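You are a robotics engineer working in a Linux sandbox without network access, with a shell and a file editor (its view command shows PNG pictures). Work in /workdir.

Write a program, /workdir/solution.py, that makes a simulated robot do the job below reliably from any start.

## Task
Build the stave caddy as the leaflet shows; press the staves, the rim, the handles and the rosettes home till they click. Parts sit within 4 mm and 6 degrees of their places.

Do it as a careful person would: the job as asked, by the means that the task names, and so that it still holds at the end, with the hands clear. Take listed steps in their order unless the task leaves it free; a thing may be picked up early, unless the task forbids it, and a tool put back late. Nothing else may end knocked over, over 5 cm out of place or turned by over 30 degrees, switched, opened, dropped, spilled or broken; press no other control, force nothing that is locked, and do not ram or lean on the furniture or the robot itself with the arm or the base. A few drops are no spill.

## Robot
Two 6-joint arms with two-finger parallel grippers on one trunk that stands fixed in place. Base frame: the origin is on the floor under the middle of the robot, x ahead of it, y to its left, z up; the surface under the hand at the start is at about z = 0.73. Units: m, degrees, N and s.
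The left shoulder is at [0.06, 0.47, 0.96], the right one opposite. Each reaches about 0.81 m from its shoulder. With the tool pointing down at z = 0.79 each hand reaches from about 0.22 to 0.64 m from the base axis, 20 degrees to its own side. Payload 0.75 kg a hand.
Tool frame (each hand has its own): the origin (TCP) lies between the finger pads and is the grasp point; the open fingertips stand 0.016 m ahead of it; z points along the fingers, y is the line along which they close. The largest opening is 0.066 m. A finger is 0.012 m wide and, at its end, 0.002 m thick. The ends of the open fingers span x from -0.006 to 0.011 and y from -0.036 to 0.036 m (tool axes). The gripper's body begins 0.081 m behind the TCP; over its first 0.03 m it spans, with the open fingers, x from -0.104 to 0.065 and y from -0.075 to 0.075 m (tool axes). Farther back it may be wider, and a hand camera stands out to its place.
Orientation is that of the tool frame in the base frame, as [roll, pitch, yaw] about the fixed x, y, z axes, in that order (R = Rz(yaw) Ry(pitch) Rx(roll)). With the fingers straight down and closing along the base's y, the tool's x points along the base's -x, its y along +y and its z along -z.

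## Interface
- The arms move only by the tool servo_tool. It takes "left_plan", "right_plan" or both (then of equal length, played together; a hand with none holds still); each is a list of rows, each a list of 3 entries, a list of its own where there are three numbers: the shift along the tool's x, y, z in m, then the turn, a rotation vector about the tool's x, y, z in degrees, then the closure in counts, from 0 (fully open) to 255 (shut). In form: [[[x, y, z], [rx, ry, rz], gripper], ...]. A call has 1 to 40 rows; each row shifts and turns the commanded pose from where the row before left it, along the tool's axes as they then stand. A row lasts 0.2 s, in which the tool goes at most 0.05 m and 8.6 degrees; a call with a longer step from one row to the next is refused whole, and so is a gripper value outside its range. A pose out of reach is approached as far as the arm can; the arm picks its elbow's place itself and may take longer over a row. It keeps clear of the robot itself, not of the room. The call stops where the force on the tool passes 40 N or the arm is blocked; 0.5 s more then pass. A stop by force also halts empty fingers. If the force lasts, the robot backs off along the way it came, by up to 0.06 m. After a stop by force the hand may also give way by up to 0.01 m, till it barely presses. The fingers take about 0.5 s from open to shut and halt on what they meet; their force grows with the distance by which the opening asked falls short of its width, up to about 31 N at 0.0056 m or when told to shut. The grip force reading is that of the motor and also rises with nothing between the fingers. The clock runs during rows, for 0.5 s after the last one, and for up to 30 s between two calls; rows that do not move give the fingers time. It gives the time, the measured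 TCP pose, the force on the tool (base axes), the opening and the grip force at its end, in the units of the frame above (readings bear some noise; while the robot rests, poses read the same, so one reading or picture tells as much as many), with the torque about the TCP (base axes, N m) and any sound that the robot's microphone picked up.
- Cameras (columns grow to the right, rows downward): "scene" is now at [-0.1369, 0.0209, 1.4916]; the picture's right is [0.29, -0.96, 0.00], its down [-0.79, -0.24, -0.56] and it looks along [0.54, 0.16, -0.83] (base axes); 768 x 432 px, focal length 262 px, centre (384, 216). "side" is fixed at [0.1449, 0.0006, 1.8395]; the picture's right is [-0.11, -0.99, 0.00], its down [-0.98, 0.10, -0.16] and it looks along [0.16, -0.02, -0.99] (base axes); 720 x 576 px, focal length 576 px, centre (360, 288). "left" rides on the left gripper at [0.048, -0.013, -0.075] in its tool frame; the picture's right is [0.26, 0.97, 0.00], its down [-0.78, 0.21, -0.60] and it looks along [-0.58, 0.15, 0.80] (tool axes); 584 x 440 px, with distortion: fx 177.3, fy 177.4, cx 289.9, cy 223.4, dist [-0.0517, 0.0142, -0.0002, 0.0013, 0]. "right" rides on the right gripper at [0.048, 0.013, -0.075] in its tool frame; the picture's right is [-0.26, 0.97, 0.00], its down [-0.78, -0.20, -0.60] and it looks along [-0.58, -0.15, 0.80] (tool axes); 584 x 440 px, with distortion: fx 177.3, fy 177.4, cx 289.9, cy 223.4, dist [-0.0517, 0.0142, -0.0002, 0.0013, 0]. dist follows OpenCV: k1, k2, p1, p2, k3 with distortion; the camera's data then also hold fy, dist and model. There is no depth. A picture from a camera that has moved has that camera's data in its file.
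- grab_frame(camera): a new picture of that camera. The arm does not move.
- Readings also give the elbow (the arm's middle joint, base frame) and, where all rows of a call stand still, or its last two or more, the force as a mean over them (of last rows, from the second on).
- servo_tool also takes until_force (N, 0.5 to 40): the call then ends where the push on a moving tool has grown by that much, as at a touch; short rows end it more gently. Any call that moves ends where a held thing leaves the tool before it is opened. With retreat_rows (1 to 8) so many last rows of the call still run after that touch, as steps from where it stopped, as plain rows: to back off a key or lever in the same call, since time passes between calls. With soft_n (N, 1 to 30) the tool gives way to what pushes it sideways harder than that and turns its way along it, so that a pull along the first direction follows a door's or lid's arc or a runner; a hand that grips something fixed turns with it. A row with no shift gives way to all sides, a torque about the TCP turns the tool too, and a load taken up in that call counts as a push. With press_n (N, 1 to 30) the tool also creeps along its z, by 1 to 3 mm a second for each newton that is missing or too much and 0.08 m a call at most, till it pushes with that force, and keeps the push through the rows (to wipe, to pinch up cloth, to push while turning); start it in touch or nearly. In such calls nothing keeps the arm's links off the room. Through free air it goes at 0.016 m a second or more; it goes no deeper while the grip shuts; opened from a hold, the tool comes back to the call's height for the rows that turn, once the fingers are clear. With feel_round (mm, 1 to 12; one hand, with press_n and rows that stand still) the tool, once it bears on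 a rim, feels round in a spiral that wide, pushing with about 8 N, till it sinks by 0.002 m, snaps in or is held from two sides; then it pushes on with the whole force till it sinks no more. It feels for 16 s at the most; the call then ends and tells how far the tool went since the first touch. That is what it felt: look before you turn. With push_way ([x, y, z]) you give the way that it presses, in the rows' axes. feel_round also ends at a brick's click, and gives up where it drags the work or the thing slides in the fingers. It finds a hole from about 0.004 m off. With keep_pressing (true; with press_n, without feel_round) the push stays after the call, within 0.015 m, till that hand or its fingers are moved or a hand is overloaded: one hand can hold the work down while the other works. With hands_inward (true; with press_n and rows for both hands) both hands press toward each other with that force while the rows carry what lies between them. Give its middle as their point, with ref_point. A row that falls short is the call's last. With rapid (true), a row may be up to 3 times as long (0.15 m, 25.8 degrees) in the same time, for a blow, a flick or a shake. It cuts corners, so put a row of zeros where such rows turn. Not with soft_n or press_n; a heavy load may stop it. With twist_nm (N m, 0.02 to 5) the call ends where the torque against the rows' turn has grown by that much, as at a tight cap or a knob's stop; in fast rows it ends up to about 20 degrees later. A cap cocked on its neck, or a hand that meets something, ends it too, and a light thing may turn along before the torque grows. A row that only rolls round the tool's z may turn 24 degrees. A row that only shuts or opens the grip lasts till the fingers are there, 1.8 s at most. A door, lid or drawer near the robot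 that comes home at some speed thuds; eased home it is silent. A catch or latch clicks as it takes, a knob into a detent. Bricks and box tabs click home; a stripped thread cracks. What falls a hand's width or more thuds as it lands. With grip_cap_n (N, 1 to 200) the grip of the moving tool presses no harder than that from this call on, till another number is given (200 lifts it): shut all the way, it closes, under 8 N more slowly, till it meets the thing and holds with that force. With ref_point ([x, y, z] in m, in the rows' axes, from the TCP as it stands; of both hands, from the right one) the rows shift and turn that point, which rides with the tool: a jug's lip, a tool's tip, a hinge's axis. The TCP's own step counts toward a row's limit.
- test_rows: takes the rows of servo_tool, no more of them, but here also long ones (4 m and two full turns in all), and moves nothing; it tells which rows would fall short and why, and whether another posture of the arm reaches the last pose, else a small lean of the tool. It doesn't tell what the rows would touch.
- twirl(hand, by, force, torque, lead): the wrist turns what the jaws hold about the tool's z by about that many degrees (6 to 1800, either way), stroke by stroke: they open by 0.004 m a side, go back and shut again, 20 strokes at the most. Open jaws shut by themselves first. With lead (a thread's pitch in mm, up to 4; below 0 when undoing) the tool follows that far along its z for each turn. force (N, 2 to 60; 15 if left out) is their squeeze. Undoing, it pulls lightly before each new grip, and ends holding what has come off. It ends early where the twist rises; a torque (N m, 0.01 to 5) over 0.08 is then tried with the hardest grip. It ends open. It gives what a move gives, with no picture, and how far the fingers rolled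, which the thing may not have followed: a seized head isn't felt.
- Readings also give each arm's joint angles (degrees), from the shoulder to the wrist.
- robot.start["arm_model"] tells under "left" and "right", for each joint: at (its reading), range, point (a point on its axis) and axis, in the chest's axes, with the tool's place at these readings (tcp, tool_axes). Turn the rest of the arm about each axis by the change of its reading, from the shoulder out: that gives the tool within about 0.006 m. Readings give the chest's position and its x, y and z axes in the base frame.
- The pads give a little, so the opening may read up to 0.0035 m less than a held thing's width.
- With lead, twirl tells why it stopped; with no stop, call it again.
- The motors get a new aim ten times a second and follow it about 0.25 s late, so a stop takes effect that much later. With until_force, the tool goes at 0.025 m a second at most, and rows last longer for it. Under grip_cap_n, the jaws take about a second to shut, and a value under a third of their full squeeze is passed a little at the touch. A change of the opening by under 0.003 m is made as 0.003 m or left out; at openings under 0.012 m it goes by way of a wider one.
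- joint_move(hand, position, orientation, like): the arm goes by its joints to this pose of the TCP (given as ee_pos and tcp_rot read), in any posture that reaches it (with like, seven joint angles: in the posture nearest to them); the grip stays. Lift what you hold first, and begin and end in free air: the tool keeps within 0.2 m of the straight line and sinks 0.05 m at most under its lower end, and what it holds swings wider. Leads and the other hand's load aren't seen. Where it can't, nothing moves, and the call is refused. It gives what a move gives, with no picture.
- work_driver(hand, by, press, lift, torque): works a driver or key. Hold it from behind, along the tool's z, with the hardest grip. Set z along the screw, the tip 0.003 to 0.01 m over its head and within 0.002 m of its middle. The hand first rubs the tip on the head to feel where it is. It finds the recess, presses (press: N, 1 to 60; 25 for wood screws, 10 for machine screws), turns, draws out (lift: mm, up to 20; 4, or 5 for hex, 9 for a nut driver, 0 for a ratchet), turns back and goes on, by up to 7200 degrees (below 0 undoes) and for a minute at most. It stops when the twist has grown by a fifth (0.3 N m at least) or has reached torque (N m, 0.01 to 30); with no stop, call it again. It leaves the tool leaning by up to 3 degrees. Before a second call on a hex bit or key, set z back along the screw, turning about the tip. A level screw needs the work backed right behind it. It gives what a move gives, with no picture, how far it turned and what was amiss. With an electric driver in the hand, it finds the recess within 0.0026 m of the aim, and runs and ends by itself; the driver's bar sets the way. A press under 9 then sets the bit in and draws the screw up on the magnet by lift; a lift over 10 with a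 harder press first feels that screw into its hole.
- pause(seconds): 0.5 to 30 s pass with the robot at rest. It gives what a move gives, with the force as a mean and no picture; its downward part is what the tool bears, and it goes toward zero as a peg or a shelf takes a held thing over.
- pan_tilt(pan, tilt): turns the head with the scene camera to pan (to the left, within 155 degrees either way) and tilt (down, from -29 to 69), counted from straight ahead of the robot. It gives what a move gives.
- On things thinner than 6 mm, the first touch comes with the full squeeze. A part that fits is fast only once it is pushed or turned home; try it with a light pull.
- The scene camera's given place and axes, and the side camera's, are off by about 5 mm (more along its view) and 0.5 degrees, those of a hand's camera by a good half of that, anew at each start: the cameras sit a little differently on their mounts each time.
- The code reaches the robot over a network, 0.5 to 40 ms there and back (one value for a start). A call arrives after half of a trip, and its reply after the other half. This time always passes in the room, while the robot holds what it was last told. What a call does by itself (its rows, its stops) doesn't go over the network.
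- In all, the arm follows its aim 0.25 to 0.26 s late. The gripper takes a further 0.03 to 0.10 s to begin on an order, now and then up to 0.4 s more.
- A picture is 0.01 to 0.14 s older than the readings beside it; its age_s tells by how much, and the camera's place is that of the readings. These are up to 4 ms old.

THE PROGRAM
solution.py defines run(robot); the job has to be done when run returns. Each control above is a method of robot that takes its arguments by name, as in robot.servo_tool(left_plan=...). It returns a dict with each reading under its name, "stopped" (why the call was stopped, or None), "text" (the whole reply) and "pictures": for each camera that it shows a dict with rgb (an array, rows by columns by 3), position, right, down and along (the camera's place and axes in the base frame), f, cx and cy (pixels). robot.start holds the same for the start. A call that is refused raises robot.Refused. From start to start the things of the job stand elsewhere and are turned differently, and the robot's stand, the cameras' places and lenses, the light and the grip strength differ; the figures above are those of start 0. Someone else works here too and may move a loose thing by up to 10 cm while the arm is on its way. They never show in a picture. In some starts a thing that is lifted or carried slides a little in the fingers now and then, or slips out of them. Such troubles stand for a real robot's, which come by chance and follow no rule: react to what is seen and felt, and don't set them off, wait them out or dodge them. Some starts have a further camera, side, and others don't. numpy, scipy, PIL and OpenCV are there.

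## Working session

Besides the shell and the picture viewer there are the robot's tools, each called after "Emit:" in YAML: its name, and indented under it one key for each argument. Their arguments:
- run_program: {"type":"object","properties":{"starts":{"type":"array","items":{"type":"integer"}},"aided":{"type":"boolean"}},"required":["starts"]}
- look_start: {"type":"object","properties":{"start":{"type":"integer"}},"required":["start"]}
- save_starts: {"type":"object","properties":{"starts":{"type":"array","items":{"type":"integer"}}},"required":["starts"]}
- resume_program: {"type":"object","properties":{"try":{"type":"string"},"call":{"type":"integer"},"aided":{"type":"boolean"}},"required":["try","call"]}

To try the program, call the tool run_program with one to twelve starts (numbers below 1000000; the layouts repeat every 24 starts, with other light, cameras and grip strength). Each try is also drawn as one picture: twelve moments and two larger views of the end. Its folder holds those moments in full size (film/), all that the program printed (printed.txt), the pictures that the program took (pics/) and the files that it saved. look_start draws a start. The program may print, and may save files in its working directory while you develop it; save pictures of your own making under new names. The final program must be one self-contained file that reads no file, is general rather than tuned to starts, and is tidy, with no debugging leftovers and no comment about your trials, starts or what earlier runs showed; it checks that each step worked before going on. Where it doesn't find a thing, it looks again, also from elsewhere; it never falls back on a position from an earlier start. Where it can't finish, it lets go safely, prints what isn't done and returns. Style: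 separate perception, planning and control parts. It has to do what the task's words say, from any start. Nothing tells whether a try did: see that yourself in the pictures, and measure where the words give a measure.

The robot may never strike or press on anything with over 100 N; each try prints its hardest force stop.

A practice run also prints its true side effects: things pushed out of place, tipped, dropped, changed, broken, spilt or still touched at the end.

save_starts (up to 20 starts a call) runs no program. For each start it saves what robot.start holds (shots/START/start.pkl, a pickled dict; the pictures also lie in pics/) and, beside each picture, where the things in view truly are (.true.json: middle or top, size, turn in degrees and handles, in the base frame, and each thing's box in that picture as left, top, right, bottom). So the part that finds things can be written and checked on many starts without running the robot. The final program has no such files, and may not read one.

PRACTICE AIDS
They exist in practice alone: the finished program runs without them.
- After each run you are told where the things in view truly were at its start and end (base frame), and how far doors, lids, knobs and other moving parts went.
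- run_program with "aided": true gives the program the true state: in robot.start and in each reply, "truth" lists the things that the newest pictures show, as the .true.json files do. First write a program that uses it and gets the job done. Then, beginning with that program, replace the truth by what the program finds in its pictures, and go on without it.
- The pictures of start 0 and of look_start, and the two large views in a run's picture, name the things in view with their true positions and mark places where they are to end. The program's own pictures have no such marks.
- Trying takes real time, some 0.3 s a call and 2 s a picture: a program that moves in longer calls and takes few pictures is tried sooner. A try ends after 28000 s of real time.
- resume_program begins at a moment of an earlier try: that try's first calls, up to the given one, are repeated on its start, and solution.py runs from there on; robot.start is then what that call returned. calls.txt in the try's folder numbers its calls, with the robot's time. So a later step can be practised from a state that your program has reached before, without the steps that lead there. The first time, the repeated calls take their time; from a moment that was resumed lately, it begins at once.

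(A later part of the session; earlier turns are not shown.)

Emit:
run_program:
  starts: [48,50,53,55,56,57,59,60,61,63,64,65]
  aided: true

```text
start 48: the program ran to its end; ended at 1310 s after 746 calls; force stops 0; side effects: none; picture: runs/064_start48/film.png
truly, at the start (base frame, m): drilled caddy base middle [0.343, 0.019, 0.739], turned -5.0 degrees; lining pad middle [0.28, -0.36, 0.745], turned -90.0 degrees; plaited band middle [0.466, 0.233, 0.747], turned -86.0 degrees; plaited band middle [0.296, 0.382, 0.747], turned -86.0 degrees; plaited band middle [0.456, 0.393, 0.747], turned -86.0 degrees; plaited band middle [0.307, 0.223, 0.747], turned -86.0 degrees; wooden stave middle [0.475, -0.175, 0.786], turned -90.0 degrees; wooden stave middle [0.475, -0.225, 0.786], turned -90.0 degrees; wooden stave middle [0.475, -0.275, 0.786], turned -90.0 degrees; wooden stave middle [0.475, -0.325, 0.786], turned -90.0 degrees; wooden stave middle [0.475, -0.375, 0.786], turned -90.0 degrees; wooden stave middle [0.52, -0.175, 0.786], turned -90.0 degrees; wooden stave middle [0.52, -0.225, 0.786], turned -90.0 degrees; wooden stave middle [0.52, -0.275, 0.786], turned -90.0 degrees; wooden stave middle [0.52, -0.325, 0.786], turned -90.0 degrees; wooden stave middle [0.52, -0.375, 0.786], turned -90.0 degrees
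truly, at the end (base frame, m): drilled caddy base middle [0.303, -0.026, 0.739], turned -12.0 degrees; lining pad middle [0.301, -0.026, 0.755], turned 168.0 degrees; plaited band middle [0.303, -0.027, 0.757], turned -12.0 degrees; plaited band middle [0.303, -0.026, 0.775], turned -12.0 degrees; plaited band middle [0.303, -0.027, 0.793], turned -12.0 degrees; plaited band middle [0.303, -0.026, 0.811], turned -12.0 degrees; wooden stave middle [0.346, 0.004, 0.784], turned -68.0 degrees; wooden stave middle [0.311, 0.011, 0.784], turned -63.0 degrees; wooden stave middle [0.359, -0.02, 0.784], turned -37.0 degrees; wooden stave middle [0.276, 0.019, 0.784], turned -41.0 degrees; wooden stave middle [0.254, 0.003, 0.784], turned -36.0 degrees; wooden stave middle [0.352, -0.055, 0.784], turned -80.0 degrees; wooden stave middle [0.33, -0.071, 0.784], turned -63.0 degrees; wooden stave middle [0.246, -0.032, 0.784], turned -39.0 degrees; wooden stave middle [0.295, -0.063, 0.784], turned -44.0 degrees; wooden stave middle [0.26, -0.056, 0.784], turned -28.0 degrees
The caddy is built.

start 50: the program ran to its end; ended at 1817 s after 1039 calls; force stops 0; side effects: none; picture: runs/064_start50/film.png
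truly, at the start (base frame, m): drilled caddy base middle [0.368, 0.042, 0.739], turned -63.0 degrees; lining pad middle [0.304, -0.406, 0.745], turned -87.0 degrees; plaited band middle [0.449, 0.23, 0.747], turned -91.0 degrees; plaited band middle [0.291, 0.391, 0.747], turned -91.0 degrees; plaited band middle [0.451, 0.39, 0.747], turned -91.0 degrees; plaited band middle [0.289, 0.232, 0.747], turned -91.0 degrees; wooden stave middle [0.469, -0.171, 0.786], turned -93.0 degrees; wooden stave middle [0.467, -0.221, 0.786], turned -93.0 degrees; wooden stave middle [0.464, -0.271, 0.786], turned -93.0 degrees; wooden stave middle [0.461, -0.32, 0.786], turned -93.0 degrees; wooden stave middle [0.458, -0.37, 0.786], turned -93.0 degrees; wooden stave middle [0.514, -0.173, 0.786], turned -93.0 degrees; wooden stave middle [0.511, -0.223, 0.786], turned -93.0 degrees; wooden stave middle [0.509, -0.273, 0.786], turned -93.0 degrees; wooden stave middle [0.506, -0.323, 0.786], turned -93.0 degrees; wooden stave middle [0.503, -0.373, 0.786], turned -93.0 degrees
truly, at the end (base frame, m): drilled caddy base middle [0.314, -0.029, 0.739], turned -10.0 degrees; lining pad middle [0.313, -0.029, 0.755], turned 170.0 degrees; plaited band middle [0.313, -0.028, 0.757], turned -9.0 degrees; plaited band middle [0.314, -0.028, 0.775], turned -9.0 degrees; plaited band middle [0.313, -0.028, 0.793], turned -10.0 degrees; plaited band middle [0.313, -0.029, 0.811], turned -10.0 degrees; wooden stave middle [0.356, 0.003, 0.784], turned -79.0 degrees; wooden stave middle [0.37, -0.02, 0.784], turned -44.0 degrees; wooden stave middle [0.32, 0.009, 0.784], turned -56.0 degrees; wooden stave middle [0.285, 0.015, 0.784], turned -42.0 degrees; wooden stave middle [0.364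, -0.056, 0.784], turned -53.0 degrees; wooden stave middle [0.263, -0.002, 0.784], turned -63.0 degrees; wooden stave middle [0.343, -0.072, 0.784], turned -69.0 degrees; wooden stave middle [0.257, -0.037, 0.784], turned -38.0 degrees; wooden stave middle [0.307, -0.066, 0.784], turned -47.0 degrees; wooden stave middle [0.272, -0.06, 0.784], turned -38.0 degrees
The caddy is built.

start 53: the program ran to its end; ended at 1366 s after 786 calls; force stops 0; side effects: none; picture: runs/064_start53/film.png
truly, at the start (base frame, m): drilled caddy base middle [0.561, -0.003, 0.739], turned -110.0 degrees; lining pad middle [0.371, -0.382, 0.745], turned -24.0 degrees; plaited band middle [0.579, 0.173, 0.747], turned 85.0 degrees; plaited band middle [0.395, 0.389, 0.747], turned -89.0 degrees; plaited band middle [0.546, 0.363, 0.747], turned -111.0 degrees; plaited band middle [0.376, 0.197, 0.747], turned -136.0 degrees; wooden stave middle [0.575, -0.175, 0.786], turned -90.0 degrees; wooden stave middle [0.575, -0.225, 0.786], turned -90.0 degrees; wooden stave middle [0.575, -0.275, 0.786], turned -90.0 degrees; wooden stave middle [0.575, -0.325, 0.786], turned -90.0 degrees; wooden stave middle [0.575, -0.375, 0.786], turned -90.0 degrees; wooden stave middle [0.62, -0.175, 0.786], turned -90.0 degrees; wooden stave middle [0.62, -0.225, 0.786], turned -90.0 degrees; wooden stave middle [0.62, -0.275, 0.786], turned -90.0 degrees; wooden stave middle [0.62, -0.325, 0.786], turned -90.0 degrees; wooden stave middle [0.62, -0.375, 0.786], turned -90.0 degrees
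truly, at the end (base frame, m): drilled caddy base middle [0.353, -0.035, 0.739], turned 172.0 degrees; lining pad middle [0.352, -0.034, 0.755], turned -8.0 degrees; plaited band middle [0.352, -0.036, 0.757], turned -8.0 degrees; plaited band middle [0.354, -0.036, 0.775], turned -8.0 degrees; plaited band middle [0.353, -0.036, 0.793], turned 172.0 degrees; plaited band middle [0.352, -0.036, 0.811], turned 172.0 degrees; wooden stave middle [0.394, -0.002, 0.784], turned -66.0 degrees; wooden stave middle [0.409, -0.024, 0.784], turned -26.0 degrees; wooden stave middle [0.358, 0.003, 0.784], turned -51.0 degrees; wooden stave middle [0.323, 0.008, 0.784], turned -45.0 degrees; wooden stave middle [0.404, -0.06, 0.784], turned -56.0 degrees; wooden stave middle [0.302, -0.01, 0.784], turned -52.0 degrees; wooden stave middle [0.384, -0.077, 0.784], turned -58.0 degrees; wooden stave middle [0.348, -0.072, 0.784], turned -52.0 degrees; wooden stave middle [0.297, -0.045, 0.784], turned -46.0 degrees; wooden stave middle [0.312, -0.068, 0.784], turned -21.0 degrees
The caddy is built.

start 55: the program ran to its end; ended at 1194 s after 665 calls; force stops 0; side effects: none; picture: runs/064_start55/film.png
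truly, at the start (base frame, m): drilled caddy base middle [0.408, -0.051, 0.739], turned 32.0 degrees; lining pad middle [0.335, -0.446, 0.745], turned -83.0 degrees; plaited band middle [0.509, 0.211, 0.747], turned -87.0 degrees; plaited band middle [0.367, 0.328, 0.747], turned -76.0 degrees; plaited band middle [0.533, 0.394, 0.747], turned -3.0 degrees; plaited band middle [0.364, 0.166, 0.747], turned -168.0 degrees; wooden stave middle [0.508, -0.24, 0.786], turned -83.0 degrees; wooden stave middle [0.513, -0.289, 0.786], turned -83.0 degrees; wooden stave middle [0.519, -0.339, 0.786], turned -83.0 degrees; wooden stave middle [0.525, -0.389, 0.786], turned -83.0 degrees; wooden stave middle [0.531, -0.438, 0.786], turned -83.0 degrees; wooden stave middle [0.552, -0.234, 0.786], turned -83.0 degrees; wooden stave middle [0.558, -0.284, 0.786], turned -83.0 degrees; wooden stave middle [0.564, -0.334, 0.786], turned -83.0 degrees; wooden stave middle [0.57, -0.383, 0.786], turned -83.0 degrees; wooden stave middle [0.575, -0.433, 0.786], turned -83.0 degrees
truly, at the end (base frame, m): drilled caddy base middle [0.3, -0.019, 0.739], turned -10.0 degrees; lining pad middle [0.301, -0.019, 0.755], turned -10.0 degrees; plaited band middle [0.3, -0.02, 0.757], turned 170.0 degrees; plaited band middle [0.3, -0.02, 0.775], turned -10.0 degrees; plaited band middle [0.299, -0.02, 0.793], turned 170.0 degrees; plaited band middle [0.299, -0.02, 0.811], turned 171.0 degrees; wooden stave middle [0.342, 0.012, 0.784], turned -44.0 degrees; wooden stave middle [0.356, -0.011, 0.784], turned -30.0 degrees; wooden stave middle [0.307, 0.018, 0.784], turned -42.0 degrees; wooden stave middle [0.271, 0.025, 0.784], turned -39.0 degrees; wooden stave middle [0.35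, -0.046, 0.784], turned -22.0 degrees; wooden stave middle [0.25, 0.008, 0.784], turned -34.0 degrees; wooden stave middle [0.329, -0.063, 0.784], turned -49.0 degrees; wooden stave middle [0.244, -0.027, 0.784], turned -35.0 degrees; wooden stave middle [0.293, -0.057, 0.784], turned -38.0 degrees; wooden stave middle [0.258, -0.05, 0.784], turned -2.0 degrees
The caddy is built.

start 56: the program ran to its end; ended at 1500 s after 909 calls; force stops 0; side effects: none; picture: runs/064_start56/film.png
truly, at the start (base frame, m): drilled caddy base middle [0.434, 0.072, 0.739], turned -26.0 degrees; lining pad middle [0.269, -0.34, 0.745], turned -3.0 degrees; plaited band middle [0.475, 0.274, 0.747], turned -59.0 degrees; plaited band middle [0.315, 0.457, 0.747], turned -90.0 degrees; plaited band middle [0.475, 0.456, 0.747], turned -90.0 degrees; plaited band middle [0.288, 0.254, 0.747], turned -154.0 degrees; wooden stave middle [0.467, -0.115, 0.786], turned -90.0 degrees; wooden stave middle [0.467, -0.165, 0.786], turned -90.0 degrees; wooden stave middle [0.467, -0.215, 0.786], turned -90.0 degrees; wooden stave middle [0.466, -0.265, 0.786], turned -90.0 degrees; wooden stave middle [0.466, -0.315, 0.786], turned -90.0 degrees; wooden stave middle [0.512, -0.116, 0.786], turned -90.0 degrees; wooden stave middle [0.512, -0.166, 0.786], turned -90.0 degrees; wooden stave middle [0.512, -0.216, 0.786], turned -90.0 degrees; wooden stave middle [0.511, -0.266, 0.786], turned -90.0 degrees; wooden stave middle [0.511, -0.316, 0.786], turned -90.0 degrees
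truly, at the end (base frame, m): drilled caddy base middle [0.311, 0.013, 0.739], turned -22.0 degrees; lining pad middle [0.31, 0.013, 0.755], turned -22.0 degrees; plaited band middle [0.287, 0.003, 0.766], turned -23.0 degrees; plaited band middle [0.315, 0.457, 0.747], turned -90.0 degrees; plaited band middle [0.475, 0.456, 0.747], turned -90.0 degrees; plaited band middle [0.289, 0.254, 0.747], turned -154.0 degrees; wooden stave middle [0.358, 0.035, 0.784], turned -76.0 degrees; wooden stave middle [0.325, 0.048, 0.784], turned -66.0 degrees; wooden stave middle [0.292, 0.062, 0.784], turned -58.0 degrees; wooden stave middle [0.367, 0.009, 0.784], turned -27.0 degrees; wooden stave middle [0.267, 0.05, 0.784], turned -38.0 degrees; wooden stave middle [0.354, -0.024, 0.784], turned -76.0 degrees; wooden stave middle [0.254, 0.017, 0.784], turned -60.0 degrees; wooden stave middle [0.33, -0.036, 0.784], turned -53.0 degrees; wooden stave middle [0.296, -0.022, 0.784], turned -47.0 degrees; wooden stave middle [0.263, -0.009, 0.784], turned -34.0 degrees
Stopped, as it does not come to sit right. Not done: the bands, the rim, the handles, the rosettes.

start 57: the program ran to its end; ended at 1291 s after 732 calls; force stops 0; side effects: none; picture: runs/064_start57/film.png
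truly, at the start (base frame, m): drilled caddy base middle [0.533, -0.029, 0.739], turned 114.0 degrees; lining pad middle [0.444, -0.457, 0.745], turned -168.0 degrees; plaited band middle [0.595, 0.216, 0.747], turned -89.0 degrees; plaited band middle [0.46, 0.34, 0.747], turned 3.0 degrees; plaited band middle [0.613, 0.393, 0.747], turned -177.0 degrees; plaited band middle [0.452, 0.201, 0.747], turned 87.0 degrees; wooden stave middle [0.625, -0.225, 0.786], turned -90.0 degrees; wooden stave middle [0.625, -0.275, 0.786], turned -90.0 degrees; wooden stave middle [0.625, -0.325, 0.786], turned -90.0 degrees; wooden stave middle [0.625, -0.375, 0.786], turned -90.0 degrees; wooden stave middle [0.625, -0.425, 0.786], turned -90.0 degrees; wooden stave middle [0.67, -0.225, 0.786], turned -90.0 degrees; wooden stave middle [0.67, -0.275, 0.786], turned -90.0 degrees; wooden stave middle [0.67, -0.325, 0.786], turned -90.0 degrees; wooden stave middle [0.67, -0.375, 0.786], turned -90.0 degrees; wooden stave middle [0.67, -0.425, 0.786], turned -90.0 degrees
truly, at the end (base frame, m): drilled caddy base middle [0.403, -0.032, 0.739], turned 163.0 degrees; lining pad middle [0.402, -0.033, 0.755], turned 163.0 degrees; plaited band middle [0.403, -0.032, 0.757], turned 163.0 degrees; plaited band middle [0.402, -0.032, 0.775], turned -17.0 degrees; plaited band middle [0.403, -0.032, 0.793], turned 163.0 degrees; plaited band middle [0.403, -0.033, 0.811], turned -17.0 degrees; wooden stave middle [0.448, -0.006, 0.784], turned -60.0 degrees; wooden stave middle [0.46, -0.03, 0.784], turned -33.0 degrees; wooden stave middle [0.414, 0.005, 0.784], turned -56.0 degrees; wooden stave middle [0.379, 0.015, 0.784], turned -50.0 degrees; wooden stave middle [0.449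, -0.065, 0.784], turned -57.0 degrees; wooden stave middle [0.356, 0.001, 0.784], turned -51.0 degrees; wooden stave middle [0.426, -0.079, 0.784], turned -61.0 degrees; wooden stave middle [0.346, -0.033, 0.784], turned -46.0 degrees; wooden stave middle [0.392, -0.068, 0.784], turned -48.0 degrees; wooden stave middle [0.357, -0.058, 0.784], turned -36.0 degrees
The caddy is built.

start 59: the program ran to its end; ended at 319 s after 189 calls; force stops 0; side effects: none; picture: runs/064_start59/film.png
truly, at the start (base frame, m): drilled caddy base middle [0.36, -0.018, 0.739], turned -160.0 degrees; lining pad middle [0.211, -0.398, 0.745], turned -164.0 degrees; plaited band middle [0.422, 0.179, 0.747], turned -4.0 degrees; plaited band middle [0.227, 0.376, 0.747], turned -169.0 degrees; plaited band middle [0.498, 0.382, 0.747], turned 5.0 degrees; plaited band middle [0.273, 0.213, 0.747], turned -76.0 degrees; wooden stave middle [0.425, -0.196, 0.786], turned -91.0 degrees; wooden stave middle [0.424, -0.246, 0.786], turned -91.0 degrees; wooden stave middle [0.423, -0.296, 0.786], turned -91.0 degrees; wooden stave middle [0.423, -0.346, 0.786], turned -91.0 degrees; wooden stave middle [0.422, -0.396, 0.786], turned -91.0 degrees; wooden stave middle [0.47, -0.197, 0.786], turned -91.0 degrees; wooden stave middle [0.469, -0.247, 0.786], turned -91.0 degrees; wooden stave middle [0.468, -0.297, 0.786], turned -91.0 degrees; wooden stave middle [0.468, -0.347, 0.786], turned -91.0 degrees; wooden stave middle [0.467, -0.397, 0.786], turned -91.0 degrees
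truly, at the end (base frame, m): drilled caddy base middle [0.306, -0.023, 0.739], turned 170.0 degrees; lining pad middle [0.211, -0.398, 0.745], turned -164.0 degrees; plaited band middle [0.422, 0.179, 0.747], turned -4.0 degrees; plaited band middle [0.227, 0.376, 0.747], turned -169.0 degrees; plaited band middle [0.498, 0.382, 0.747], turned 5.0 degrees; plaited band middle [0.273, 0.213, 0.747], turned -76.0 degrees; wooden stave middle [0.425, -0.196, 0.786], turned -91.0 degrees; wooden stave middle [0.424, -0.246, 0.786], turned -91.0 degrees; wooden stave middle [0.423, -0.296, 0.786], turned -91.0 degrees; wooden stave middle [0.423, -0.346, 0.786], turned -91.0 degrees; wooden stave middle [0.422, -0.396, 0.786], turned -91.0 degrees; wooden stave middle [0.47, -0.197, 0.786], turned -91.0 degrees; wooden stave middle [0.469, -0.247, 0.786], turned -91.0 degrees; wooden stave middle [0.468, -0.297, 0.786], turned -91.0 degrees; wooden stave middle [0.468, -0.347, 0.786], turned -91.0 degrees; wooden stave middle [0.467, -0.397, 0.786], turned -91.0 degrees
Stopped, as it does not come to sit right. Not done: the pad, the staves, the bands, the rim, the handles, the rosettes.

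start 60: the program ran to its end; ended at 1237 s after 705 calls; force stops 0; side effects: none; picture: runs/064_start60/film.png
truly, at the start (base frame, m): drilled caddy base middle [0.509, -0.051, 0.739], turned 96.0 degrees; lining pad middle [0.321, -0.518, 0.745], turned 26.0 degrees; plaited band middle [0.51, 0.147, 0.747], turned -91.0 degrees; plaited band middle [0.352, 0.309, 0.747], turned -91.0 degrees; plaited band middle [0.532, 0.294, 0.747], turned 7.0 degrees; plaited band middle [0.347, 0.116, 0.747], turned 4.0 degrees; wooden stave middle [0.507, -0.28, 0.786], turned -90.0 degrees; wooden stave middle [0.507, -0.33, 0.786], turned -90.0 degrees; wooden stave middle [0.506, -0.38, 0.786], turned -90.0 degrees; wooden stave middle [0.506, -0.43, 0.786], turned -90.0 degrees; wooden stave middle [0.506, -0.48, 0.786], turned -90.0 degrees; wooden stave middle [0.552, -0.28, 0.786], turned -90.0 degrees; wooden stave middle [0.552, -0.33, 0.786], turned -90.0 degrees; wooden stave middle [0.551, -0.38, 0.786], turned -90.0 degrees; wooden stave middle [0.551, -0.43, 0.786], turned -90.0 degrees; wooden stave middle [0.551, -0.48, 0.786], turned -90.0 degrees
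truly, at the end (base frame, m): drilled caddy base middle [0.311, -0.013, 0.739], turned 164.0 degrees; lining pad middle [0.309, -0.013, 0.755], turned -16.0 degrees; plaited band middle [0.311, -0.014, 0.757], turned 164.0 degrees; plaited band middle [0.311, -0.014, 0.775], turned -16.0 degrees; plaited band middle [0.31, -0.013, 0.793], turned -16.0 degrees; plaited band middle [0.311, -0.013, 0.811], turned -16.0 degrees; wooden stave middle [0.356, 0.014, 0.784], turned -51.0 degrees; wooden stave middle [0.321, 0.024, 0.784], turned -46.0 degrees; wooden stave middle [0.368, -0.01, 0.784], turned -25.0 degrees; wooden stave middle [0.287, 0.033, 0.784], turned -38.0 degrees; wooden stave middle [0.264, 0.019, 0.784], turned -17.0 degrees; wooden stave middle [0.358, -0.045, 0.784], turned -53.0 degrees; wooden stave middle [0.335, -0.059, 0.784], turned -56.0 degrees; wooden stave middle [0.254, -0.015, 0.784], turned -42.0 degrees; wooden stave middle [0.3, -0.049, 0.784], turned -54.0 degrees; wooden stave middle [0.266, -0.04, 0.784], turned -7.0 degrees
The caddy is built.

start 61: the program ran to its end; ended at 1272 s after 711 calls; force stops 0; side effects: none; picture: runs/064_start61/film.png
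truly, at the start (base frame, m): drilled caddy base middle [0.539, -0.002, 0.739], turned 130.0 degrees; lining pad middle [0.366, -0.417, 0.745], turned -88.0 degrees; plaited band middle [0.55, 0.214, 0.747], turned -91.0 degrees; plaited band middle [0.384, 0.373, 0.747], turned 84.0 degrees; plaited band middle [0.553, 0.374, 0.747], turned -91.0 degrees; plaited band middle [0.414, 0.23, 0.747], turned 4.0 degrees; wooden stave middle [0.554, -0.226, 0.786], turned -88.0 degrees; wooden stave middle [0.556, -0.276, 0.786], turned -88.0 degrees; wooden stave middle [0.558, -0.326, 0.786], turned -88.0 degrees; wooden stave middle [0.56, -0.376, 0.786], turned -88.0 degrees; wooden stave middle [0.561, -0.426, 0.786], turned -88.0 degrees; wooden stave middle [0.599, -0.224, 0.786], turned -88.0 degrees; wooden stave middle [0.601, -0.274, 0.786], turned -88.0 degrees; wooden stave middle [0.603, -0.324, 0.786], turned -88.0 degrees; wooden stave middle [0.604, -0.374, 0.786], turned -88.0 degrees; wooden stave middle [0.606, -0.424, 0.786], turned -88.0 degrees
truly, at the end (base frame, m): drilled caddy base middle [0.349, -0.024, 0.739], turned 166.0 degrees; lining pad middle [0.35, -0.025, 0.755], turned 166.0 degrees; plaited band middle [0.349, -0.024, 0.757], turned 167.0 degrees; plaited band middle [0.35, -0.024, 0.775], turned 166.0 degrees; plaited band middle [0.35, -0.024, 0.793], turned 166.0 degrees; plaited band middle [0.349, -0.023, 0.811], turned -14.0 degrees; wooden stave middle [0.393, 0.005, 0.784], turned -55.0 degrees; wooden stave middle [0.406, -0.019, 0.784], turned -29.0 degrees; wooden stave middle [0.358, 0.013, 0.784], turned -44.0 degrees; wooden stave middle [0.323, 0.022, 0.784], turned -39.0 degrees; wooden stave middle [0.398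, -0.054, 0.784], turned -49.0 degrees; wooden stave middle [0.301, 0.006, 0.784], turned -46.0 degrees; wooden stave middle [0.375, -0.069, 0.784], turned -53.0 degrees; wooden stave middle [0.293, -0.029, 0.784], turned -44.0 degrees; wooden stave middle [0.34, -0.061, 0.784], turned -52.0 degrees; wooden stave middle [0.305, -0.052, 0.784], turned -24.0 degrees
The caddy is built.

start 63: the program ran to its end; ended at 1275 s after 714 calls; force stops 0; side effects: none; picture: runs/064_start63/film.png
truly, at the start (base frame, m): drilled caddy base middle [0.549, -0.061, 0.739], turned 159.0 degrees; lining pad middle [0.377, -0.342, 0.745], turned 129.0 degrees; plaited band middle [0.579, 0.132, 0.747], turned -14.0 degrees; plaited band middle [0.41, 0.345, 0.747], turned -90.0 degrees; plaited band middle [0.57, 0.345, 0.747], turned -90.0 degrees; plaited band middle [0.384, 0.176, 0.747], turned 64.0 degrees; wooden stave middle [0.576, -0.225, 0.786], turned -90.0 degrees; wooden stave middle [0.576, -0.275, 0.786], turned -90.0 degrees; wooden stave middle [0.577, -0.325, 0.786], turned -90.0 degrees; wooden stave middle [0.577, -0.375, 0.786], turned -90.0 degrees; wooden stave middle [0.577, -0.425, 0.786], turned -90.0 degrees; wooden stave middle [0.621, -0.224, 0.786], turned -90.0 degrees; wooden stave middle [0.621, -0.274, 0.786], turned -90.0 degrees; wooden stave middle [0.622, -0.324, 0.786], turned -90.0 degrees; wooden stave middle [0.622, -0.374, 0.786], turned -90.0 degrees; wooden stave middle [0.622, -0.424, 0.786], turned -90.0 degrees
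truly, at the end (base frame, m): drilled caddy base middle [0.353, -0.03, 0.739], turned 164.0 degrees; lining pad middle [0.352, -0.031, 0.755], turned 164.0 degrees; plaited band middle [0.353, -0.031, 0.757], turned -16.0 degrees; plaited band middle [0.353, -0.031, 0.775], turned -16.0 degrees; plaited band middle [0.353, -0.031, 0.793], turned 164.0 degrees; plaited band middle [0.352, -0.031, 0.811], turned 164.0 degrees; wooden stave middle [0.398, -0.003, 0.784], turned -55.0 degrees; wooden stave middle [0.41, -0.027, 0.784], turned -43.0 degrees; wooden stave middle [0.363, 0.006, 0.784], turned -44.0 degrees; wooden stave middle [0.329, 0.016, 0.784], turned -43.0 degrees; wooden stave middle [0.4, -0.062, 0.784], turned -66.0 degrees; wooden stave middle [0.306, 0.002, 0.784], turned -50.0 degrees; wooden stave middle [0.377, -0.076, 0.784], turned -55.0 degrees; wooden stave middle [0.296, -0.033, 0.784], turned -48.0 degrees; wooden stave middle [0.343, -0.067, 0.784], turned -51.0 degrees; wooden stave middle [0.308, -0.057, 0.784], turned -35.0 degrees
The caddy is built.

start 64: the program ran to its end; ended at 1285 s after 733 calls; force stops 0; side effects: none; picture: runs/064_start64/film.png
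truly, at the start (base frame, m): drilled caddy base middle [0.518, 0.02, 0.739], turned -78.0 degrees; lining pad middle [0.337, -0.392, 0.745], turned -54.0 degrees; plaited band middle [0.504, 0.212, 0.747], turned 81.0 degrees; plaited band middle [0.347, 0.395, 0.747], turned -91.0 degrees; plaited band middle [0.542, 0.393, 0.747], turned -97.0 degrees; plaited band middle [0.342, 0.219, 0.747], turned -53.0 degrees; wooden stave middle [0.525, -0.175, 0.786], turned -90.0 degrees; wooden stave middle [0.525, -0.225, 0.786], turned -90.0 degrees; wooden stave middle [0.525, -0.275, 0.786], turned -90.0 degrees; wooden stave middle [0.525, -0.325, 0.786], turned -90.0 degrees; wooden stave middle [0.525, -0.375, 0.786], turned -90.0 degrees; wooden stave middle [0.57, -0.175, 0.786], turned -90.0 degrees; wooden stave middle [0.57, -0.225, 0.786], turned -90.0 degrees; wooden stave middle [0.57, -0.275, 0.786], turned -90.0 degrees; wooden stave middle [0.57, -0.325, 0.786], turned -90.0 degrees; wooden stave middle [0.57, -0.375, 0.786], turned -90.0 degrees
truly, at the end (base frame, m): drilled caddy base middle [0.319, -0.02, 0.739], turned -17.0 degrees; lining pad middle [0.319, -0.022, 0.755], turned -18.0 degrees; plaited band middle [0.318, -0.021, 0.757], turned -18.0 degrees; plaited band middle [0.317, -0.021, 0.775], turned -18.0 degrees; plaited band middle [0.319, -0.021, 0.793], turned -18.0 degrees; plaited band middle [0.318, -0.022, 0.811], turned -17.0 degrees; wooden stave middle [0.364, 0.005, 0.784], turned -81.0 degrees; wooden stave middle [0.33, 0.016, 0.784], turned -46.0 degrees; wooden stave middle [0.296, 0.027, 0.784], turned -38.0 degrees; wooden stave middle [0.376, -0.019, 0.784], turned -33.0 degrees; wooden stave middle [0.273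, 0.013, 0.784], turned -37.0 degrees; wooden stave middle [0.365, -0.054, 0.784], turned -63.0 degrees; wooden stave middle [0.262, -0.021, 0.784], turned -48.0 degrees; wooden stave middle [0.342, -0.067, 0.784], turned -50.0 degrees; wooden stave middle [0.307, -0.057, 0.784], turned -44.0 degrees; wooden stave middle [0.273, -0.046, 0.784], turned -30.0 degrees
The caddy is built.

start 65: the program ran to its end; ended at 1580 s after 881 calls; force stops 0; side effects: none; picture: runs/064_start65/film.png
truly, at the start (base frame, m): drilled caddy base middle [0.363, -0.095, 0.739], turned 104.0 degrees; lining pad middle [0.232, -0.461, 0.745], turned -91.0 degrees; plaited band middle [0.45, 0.1, 0.747], turned 98.0 degrees; plaited band middle [0.237, 0.321, 0.747], turned -88.0 degrees; plaited band middle [0.42, 0.31, 0.747], turned -89.0 degrees; plaited band middle [0.234, 0.138, 0.747], turned -129.0 degrees; wooden stave middle [0.431, -0.281, 0.786], turned -91.0 degrees; wooden stave middle [0.43, -0.331, 0.786], turned -91.0 degrees; wooden stave middle [0.429, -0.381, 0.786], turned -91.0 degrees; wooden stave middle [0.428, -0.431, 0.786], turned -91.0 degrees; wooden stave middle [0.427, -0.481, 0.786], turned -91.0 degrees; wooden stave middle [0.476, -0.282, 0.786], turned -91.0 degrees; wooden stave middle [0.475, -0.332, 0.786], turned -91.0 degrees; wooden stave middle [0.474, -0.382, 0.786], turned -91.0 degrees; wooden stave middle [0.473, -0.432, 0.786], turned -91.0 degrees; wooden stave middle [0.472, -0.482, 0.786], turned -91.0 degrees
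truly, at the end (base frame, m): drilled caddy base middle [0.306, -0.024, 0.739], turned 164.0 degrees; lining pad middle [0.307, -0.024, 0.755], turned -17.0 degrees; plaited band middle [0.306, -0.023, 0.757], turned 163.0 degrees; plaited band middle [0.305, -0.023, 0.775], turned -16.0 degrees; plaited band middle [0.305, -0.024, 0.793], turned -16.0 degrees; plaited band middle [0.306, -0.024, 0.811], turned -17.0 degrees; wooden stave middle [0.351, 0.003, 0.784], turned -47.0 degrees; wooden stave middle [0.317, 0.013, 0.784], turned -49.0 degrees; wooden stave middle [0.363, -0.021, 0.784], turned -32.0 degrees; wooden stave middle [0.282, 0.023, 0.784], turned -39.0 degrees; wooden stave middle [0.259, 0.009, 0.784], turned -18.0 degrees; wooden stave middle [0.353, -0.056, 0.784], turned -61.0 degrees; wooden stave middle [0.33, -0.07, 0.784], turned -56.0 degrees; wooden stave middle [0.249, -0.026, 0.784], turned -40.0 degrees; wooden stave middle [0.295, -0.06, 0.784], turned -45.0 degrees; wooden stave middle [0.261, -0.05, 0.784], turned -14.0 degrees
The caddy is built.
```

```bash
cd /workdir/runs && for s in 48 50 53 55 56 57 59 60 61 63 64 65; do echo "== $s: $(grep -c TROUBLE 064_start$s/log.txt) $(grep -c RESYNC 064_start$s/log.txt)"; grep TROUBLE 064_start$s/log.txt | sed 's/\[[0-9]*\] //' | sort | uniq -c | cut -c1-140; done; grep -n "" 064_start59/log.txt | sed -n '/centred/,$p' | head -50 | cut -c1-220
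```

```text
== 48: 5 0
      3 TROUBLE it has missed its hole
      2 TROUBLE the band is not to be seen in the fingers
== 50: 8 0
      1 TROUBLE it has missed its hole
      1 TROUBLE the band is not to be seen in the fingers
      6 TROUBLE the cream band is not to be seen
== 53: 3 0
      1 TROUBLE the fingertips have come out of the holes
      1 TROUBLE the pad is not to be seen
      1 TROUBLE the rosette is no longer where it was
== 55: 0 0
== 56: 9 0
      1 TROUBLE the band is not to be seen in the fingers
      8 TROUBLE the black band is not to be seen
== 57: 4 0
      3 TROUBLE it has missed its hole
      1 TROUBLE the band is not to be seen in the fingers
== 59: 10 0
     10 TROUBLE the pad is no longer where it was
== 60: 5 0
      5 TROUBLE it has missed its hole
== 61: 2 0
      2 TROUBLE it has missed its hole
== 63: 2 0
      1 TROUBLE it has missed its hole
      1 TROUBLE the rosette is no longer where it was
== 64: 6 0
      5 TROUBLE it has missed its hole
      1 TROUBLE the band is not to be seen in the fingers
== 65: 7 2
      3 TROUBLE the band is not to be seen in the fingers
      1 TROUBLE the base is no longer where it was
      1 TROUBLE the left arm was stopped: stopped in row 4 (left hand): the held thing left the tool; the commanded pose is now the measured
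      2 TROUBLE the pad had no room for the hand
9:[70] checkpoint centred
10:[72] caddy [-0.14  1.69 -0.  ] -0.085 [1.] [1. 1. 1. 1. 1. 1. 1. 1. 1. 1.]
11:[76] pad grip [ 225.09 -397.25  721.89] 0.682 24.0 [13.27  0.   20.61]
12:[78] TROUBLE the pad is no longer where it was
13:[81] checkpoint trouble
14:[83] caddy [ 0.07 -1.76 -0.  ] 0.025 [1.] [1. 1. 1. 1. 1. 1. 1. 1. 1. 1.]
15:[83] pad on base [ 0.48 -2.42  0.  ] 1.82 [0.08]
16:[87] pad grip [ 221.56 -399.44  736.49] 0.77 24.0 [ 1.27  0.   20.61]
17:[89] TROUBLE the pad is no longer where it was
18:[92] checkpoint trouble
19:[94] caddy [-0.9   3.77  0.  ] 0.015 [1.] [1. 1. 1. 1. 1. 1. 1. 1. 1. 1.]
20:[94] pad on base [-0.13 -2.68  0.  ] 1.729 [0.06]
21:[98] pad grip [ 220.4  -400.17  737.22] 0.801 24.0 [ 1.27  0.   20.61]
22:[100] TROUBLE the pad is no longer where it was
23:[103] checkpoint trouble
24:[105] caddy [ 1.03 -1.96 -0.  ] -0.025 [1.] [1. 1. 1. 1. 1. 1. 1. 1. 1. 1.]
25:[105] pad on base [ 3.14 -2.72  0.  ] 0.783 [0.1]
26:[109] pad grip [ 220.29 -399.09  741.97] 0.801 24.0 [ 1.27  0.   20.61]
27:[111] TROUBLE the pad is no longer where it was
28:[114] checkpoint trouble
29:[116] caddy [-0.22 -1.91 -0.  ] 0.086 [1.] [1. 1. 1. 1. 1. 1. 1. 1. 1. 1.]
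30:[116] pad on base [-0.17 -2.2   0.  ] 2.054 [0.11]
31:[120] pad grip [ 220.78 -399.56  737.69] 0.802 24.0 [ 1.27  0.   20.61]
32:[122] TROUBLE the pad is no longer where it was
33:[125] checkpoint trouble
34:[127] caddy [-0.73  3.69 -0.  ] -0.045 [1.] [1. 1. 1. 1. 1. 1. 1. 1. 1. 1.]
35:[127] pad on base [ 0.37 -2.46  0.  ] 2.808 [0.1]
36:[131] pad grip [ 220.44 -400.18  736.62] 0.787 24.0 [ 1.27  0.   20.61]
37:[133] TROUBLE the pad is no longer where it was
38:[136] checkpoint trouble
39:[138] caddy [ 0.99 -1.79 -0.  ] -0.073 [1.] [1. 1. 1. 1. 1. 1. 1. 1. 1. 1.]
40:[138] pad on base [-0.36 -1.97  0.  ] 1.406 [0.1]
41:[142] pad grip [ 219.77 -398.89  743.7 ] 0.801 24.0 [ 1.27  0.   20.61]
42:[144] TROUBLE the pad is no longer where it was
43:[147] checkpoint trouble
44:[149] caddy [ 0.03 -1.78 -0.01] 0.11 [1.] [1. 1. 1. 1. 1. 1. 1. 1. 1. 1.]
45:[149] pad on base [-0.22 -2.08  0.  ] 1.883 [0.11]
46:[153] pad grip [ 220.74 -399.65  738.22] 0.802 24.0 [ 1.27  0.   20.61]
47:[155] TROUBLE the pad is no longer where it was
48:[158] checkpoint trouble
49:[160] caddy [-1.16  3.57 -0.  ] -0.098 [1.] [1. 1. 1. 1. 1. 1. 1. 1. 1. 1.]
50:[160] pad on base [ 0.22 -1.24  0.  ] 4.209 [0.09]
51:[164] pad grip [ 220.46 -400.28  736.78] 0.799 24.0 [ 1.27  0.   20.61]
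52:[166] TROUBLE the pad is no longer where it was
53:[169] checkpoint trouble
54:[171] caddy [ 1.02 -1.64 -0.  ] 0.083 [1.] [1. 1. 1. 1. 1. 1. 1. 1. 1. 1.]
55:[171] pad on base [-0.21 -2.15  0.  ] -0.147 [0.1]
56:[175] pad grip [ 219.12 -398.8   742.78] 0.801 24.0 [ 1.27  0.   20.61]
57:[177] TROUBLE the pad is no longer where it was
58:[180] checkpoint trouble
```

```bash
cd /workdir/runs && grep -n "" 064_start56/log.txt | sed -n '/band grip/,$p' | head -90 | cut -c1-200
```

```text
179:[434] band grip [482.7  278.46 738.  ] 0.0 0.646 0.0 [-18.   48.   15.6]
180:[436] band again [-0.3   0.21  0.  ] 0.661
181:[438] reached [ 0.33 -0.92  0.38]
182:[439] band reached [-1.4   1.53 -1.31]
183:[440] band play 0.008
184:[444] held band [ 0.69  0.69 -0.48  3.49] 0.811
185:[444] caddy [ 1.16 -3.2   0.29] 0.365 [0.88] [0.   0.86 0.92 0.15 0.   0.77 0.94 0.   0.76 0.89]
186:[446] held band [ 0.69  0.69 -0.48  3.64] 0.808
187:[446] caddy [ 0.28  0.3  -0.07] 0.114 [0.88] [0.   0.82 0.91 0.   0.   0.98 0.93 0.   0.45 0.85]
188:[448] stage [-2.46 -3.65 -0.99]
189:[449] stage [ 1.85  0.33 -0.39]
190:[450] stage [ -0.75  -0.97 -11.52]
191:[454] caddy [-0.14 -0.2   0.63] -0.009 [0.81] [0.82 0.89 0.74 0.6  0.91 0.95 0.74 0.82 0.86 0.74]
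192:[454] band on [ -0.45  12.    57.57 -38.07  -1.34] 0.762 0.22
193:[456] caddy [0.43 0.41 0.31] -0.056 [0.8] [0.91 0.82 0.69 0.62 0.91 1.   0.72 0.86 0.82 0.65]
194:[456] band on [ -0.45  12.    57.86 -39.1   -0.9 ] 0.753 0.214
195:[456] TRUTH False False [([0.315, 0.025, 0.805], -22.0, 39)]
196:[456] checkpoint hung
197:[456] free [-0.02  0.63] [18.  48.  15.6] 0.0 1.0
198:[461] reached [-0.26  0.77 -1.06]
199:[462] band reached [ 0.23  0.5  -0.82]
200:[463] band play 0.008
201:[467] held band [-6.76 -0.23 -6.4  -3.13] 0.434
202:[471] TROUBLE the band is not to be seen in the fingers
203:[474] checkpoint trouble
204:[476] caddy [-0.41 -0.36  0.27] 0.111 [0.9] [0.84 0.88 0.95 0.88 0.96 0.86 1.   0.83 0.86 0.89]
205:[476] band on [ -8.78  -8.2   32.54 -41.66  16.4 ] 0.387 0.137
206:[478] caddy [ 0.02 -0.01  0.74] -0.121 [0.83] [0.94 0.91 1.   0.77 0.84 0.45 0.95 0.69 0.81 0.91]
207:[478] band on [-10.25  -8.69  30.54 -40.63  13.4 ] 0.401 0.117
208:[478] TRUTH False False [([0.287, 0.003, 0.766], -23.0, 21)]
209:[478] checkpoint hung
210:[524] TROUBLE the black band is not to be seen
211:[527] checkpoint trouble
212:[529] caddy [-0.07  0.11  0.72] 0.015 [0.87] [1.   0.95 0.95 0.88 0.79 0.36 0.95 0.86 0.94 0.95]
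213:[529] band on [ -8.01 -11.01  30.81 -35.97  19.97] 0.424 0.132
214:[531] caddy [0.2  0.11 0.52] -0.015 [0.88] [0.95 0.73 0.95 0.77 1.   0.86 0.91 0.82 0.88 0.91]
215:[531] band on [ -7.5  -10.5   30.81 -37.    21.  ] 0.408 0.118
216:[531] TRUTH False False [([0.287, 0.003, 0.766], -23.0, 21)]
217:[531] checkpoint hung
218:[577] TROUBLE the black band is not to be seen
219:[580] checkpoint trouble
220:[582] caddy [-0.04 -0.36  0.63] 0.088 [0.84] [0.94 0.82 1.   0.64 0.94 0.68 0.91 0.76 0.88 0.86]
221:[582] band on [ -6.77  -9.83  33.19 -40.44  16.97] 0.416 0.113
222:[584] caddy [0.07 0.26 0.37] -0.01 [0.9] [0.92 0.91 0.95 0.97 0.84 0.91 0.91 0.9  0.86 0.88]
223:[584] band on [ -7.5   -8.69  36.21 -43.    18.  ] 0.402 0.115
224:[584] TRUTH False False [([0.287, 0.003, 0.766], -23.0, 21)]
225:[584] checkpoint hung
226:[630] TROUBLE the black band is not to be seen
227:[633] checkpoint trouble
228:[635] caddy [-0.26  0.06  0.62] 0.01 [0.87] [0.87 0.86 0.95 0.73 0.91 0.82 0.95 0.84 0.86 0.86]
229:[635] band on [ -6.99  -8.04  37.9  -43.    18.  ] 0.4 0.133
230:[637] caddy [ 0.28 -0.1   0.68] -0.09 [0.87] [0.93 1.   0.95 0.88 0.89 0.36 1.   0.84 0.91 0.91]
231:[637] band on [-11.3   -8.71  29.14 -39.54  13.4 ] 0.405 0.105
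232:[637] TRUTH False False [([0.287, 0.003, 0.766], -23.0, 21)]
233:[637] checkpoint hung
234:[683] TROUBLE the black band is not to be seen
235:[686] checkpoint trouble
236:[688] caddy [-0.4   0.01  0.9 ] 0.078 [0.86] [0.95 0.95 1.   0.85 0.76 0.41 0.95 0.89 0.88 0.94]
237:[688] band on [ -6.    -9.    33.92 -40.    20.56] 0.402 0.086
238:[690] caddy [0.08 0.   0.34] -0.038 [0.88] [0.95 0.91 1.   0.73 0.89 0.73 0.95 0.76 0.97 0.86]
239:[690] band on [ -7.5   -9.99  30.52 -37.9   19.53] 0.4 0.103
240:[690] TRUTH False False [([0.287, 0.003, 0.766], -23.0, 21)]
241:[690] checkpoint hung
242:[736] TROUBLE the black band is not to be seen
243:[739] checkpoint trouble
244:[741] caddy [ 0.22 -0.14  0.71] -0.029 [0.87] [0.89 0.91 1.   0.66 0.95 0.73 0.95 0.83 0.92 0.86]
245:[741] band on [ -7.28  -9.25  33.88 -41.47  16.53] 0.419 0.125
246:[743] caddy [-0.26  0.33  0.57] 0.009 [0.89] [0.87 0.91 0.95 0.95 0.89 0.77 0.86 0.92 0.95 0.89]
247:[743] band on [ -6.45  -9.45  38.59 -42.1   18.63] 0.402 0.122
248:[743] TRUTH False False [([0.287, 0.003, 0.766], -23.0, 21)]
249:[743] checkpoint hung
250:[789] TROUBLE the black band is not to be seen
251:[792] checkpoint trouble
252:[794] caddy [-0.03 -0.22  0.67] 0.089 [0.88] [0.95 0.95 0.91 0.86 0.88 0.73 0.86 0.91 0.86 0.87]
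253:[794] band on [ -9.    -6.45  35.61 -45.1   15.9 ] 0.413 0.138
254:[796] caddy [ 0.47 -0.23  0.8 ] -0.093 [0.87] [0.94 1.   0.95 0.8  0.84 0.59 1.   0.81 0.85 0.95]
255:[796] band on [-11.01  -8.27  29.14 -41.47  14.87] 0.41 0.11
256:[796] TRUTH False False [([0.287, 0.003, 0.766], -23.0, 21)]
257:[796] checkpoint hung
258:[842] TROUBLE the black band is not to be seen
259:[845] checkpoint trouble
260:[847] caddy [-0.46  0.23  0.54] 0.006 [0.86] [0.94 0.95 0.95 0.83 0.86 0.36 1.   0.79 0.92 1.  ]
261:[847] band on [ -7.05 -11.01  31.52 -35.97  21.  ] 0.404 0.099
262:[849] caddy [ 0.24 -0.14  0.42] 0.006 [0.87] [0.81 0.82 1.   0.83 1.   0.77 1.   0.8  0.9  0.77]
263:[849] band on [ -9.8   -6.25  30.81 -44.03  13.4 ] 0.417 0.104
264:[849] TRUTH False False [([0.287, 0.003, 0.766], -23.0, 21)]
265:[849] checkpoint hung
266:[895] TROUBLE the black band is not to be seen
267:[898] checkpoint trouble
268:[900] caddy [-0.    0.27  0.73] -0.037 [0.87] [0.89 0.95 1.   0.66 0.94 0.75 0.95 0.84 0.83 0.86]
```

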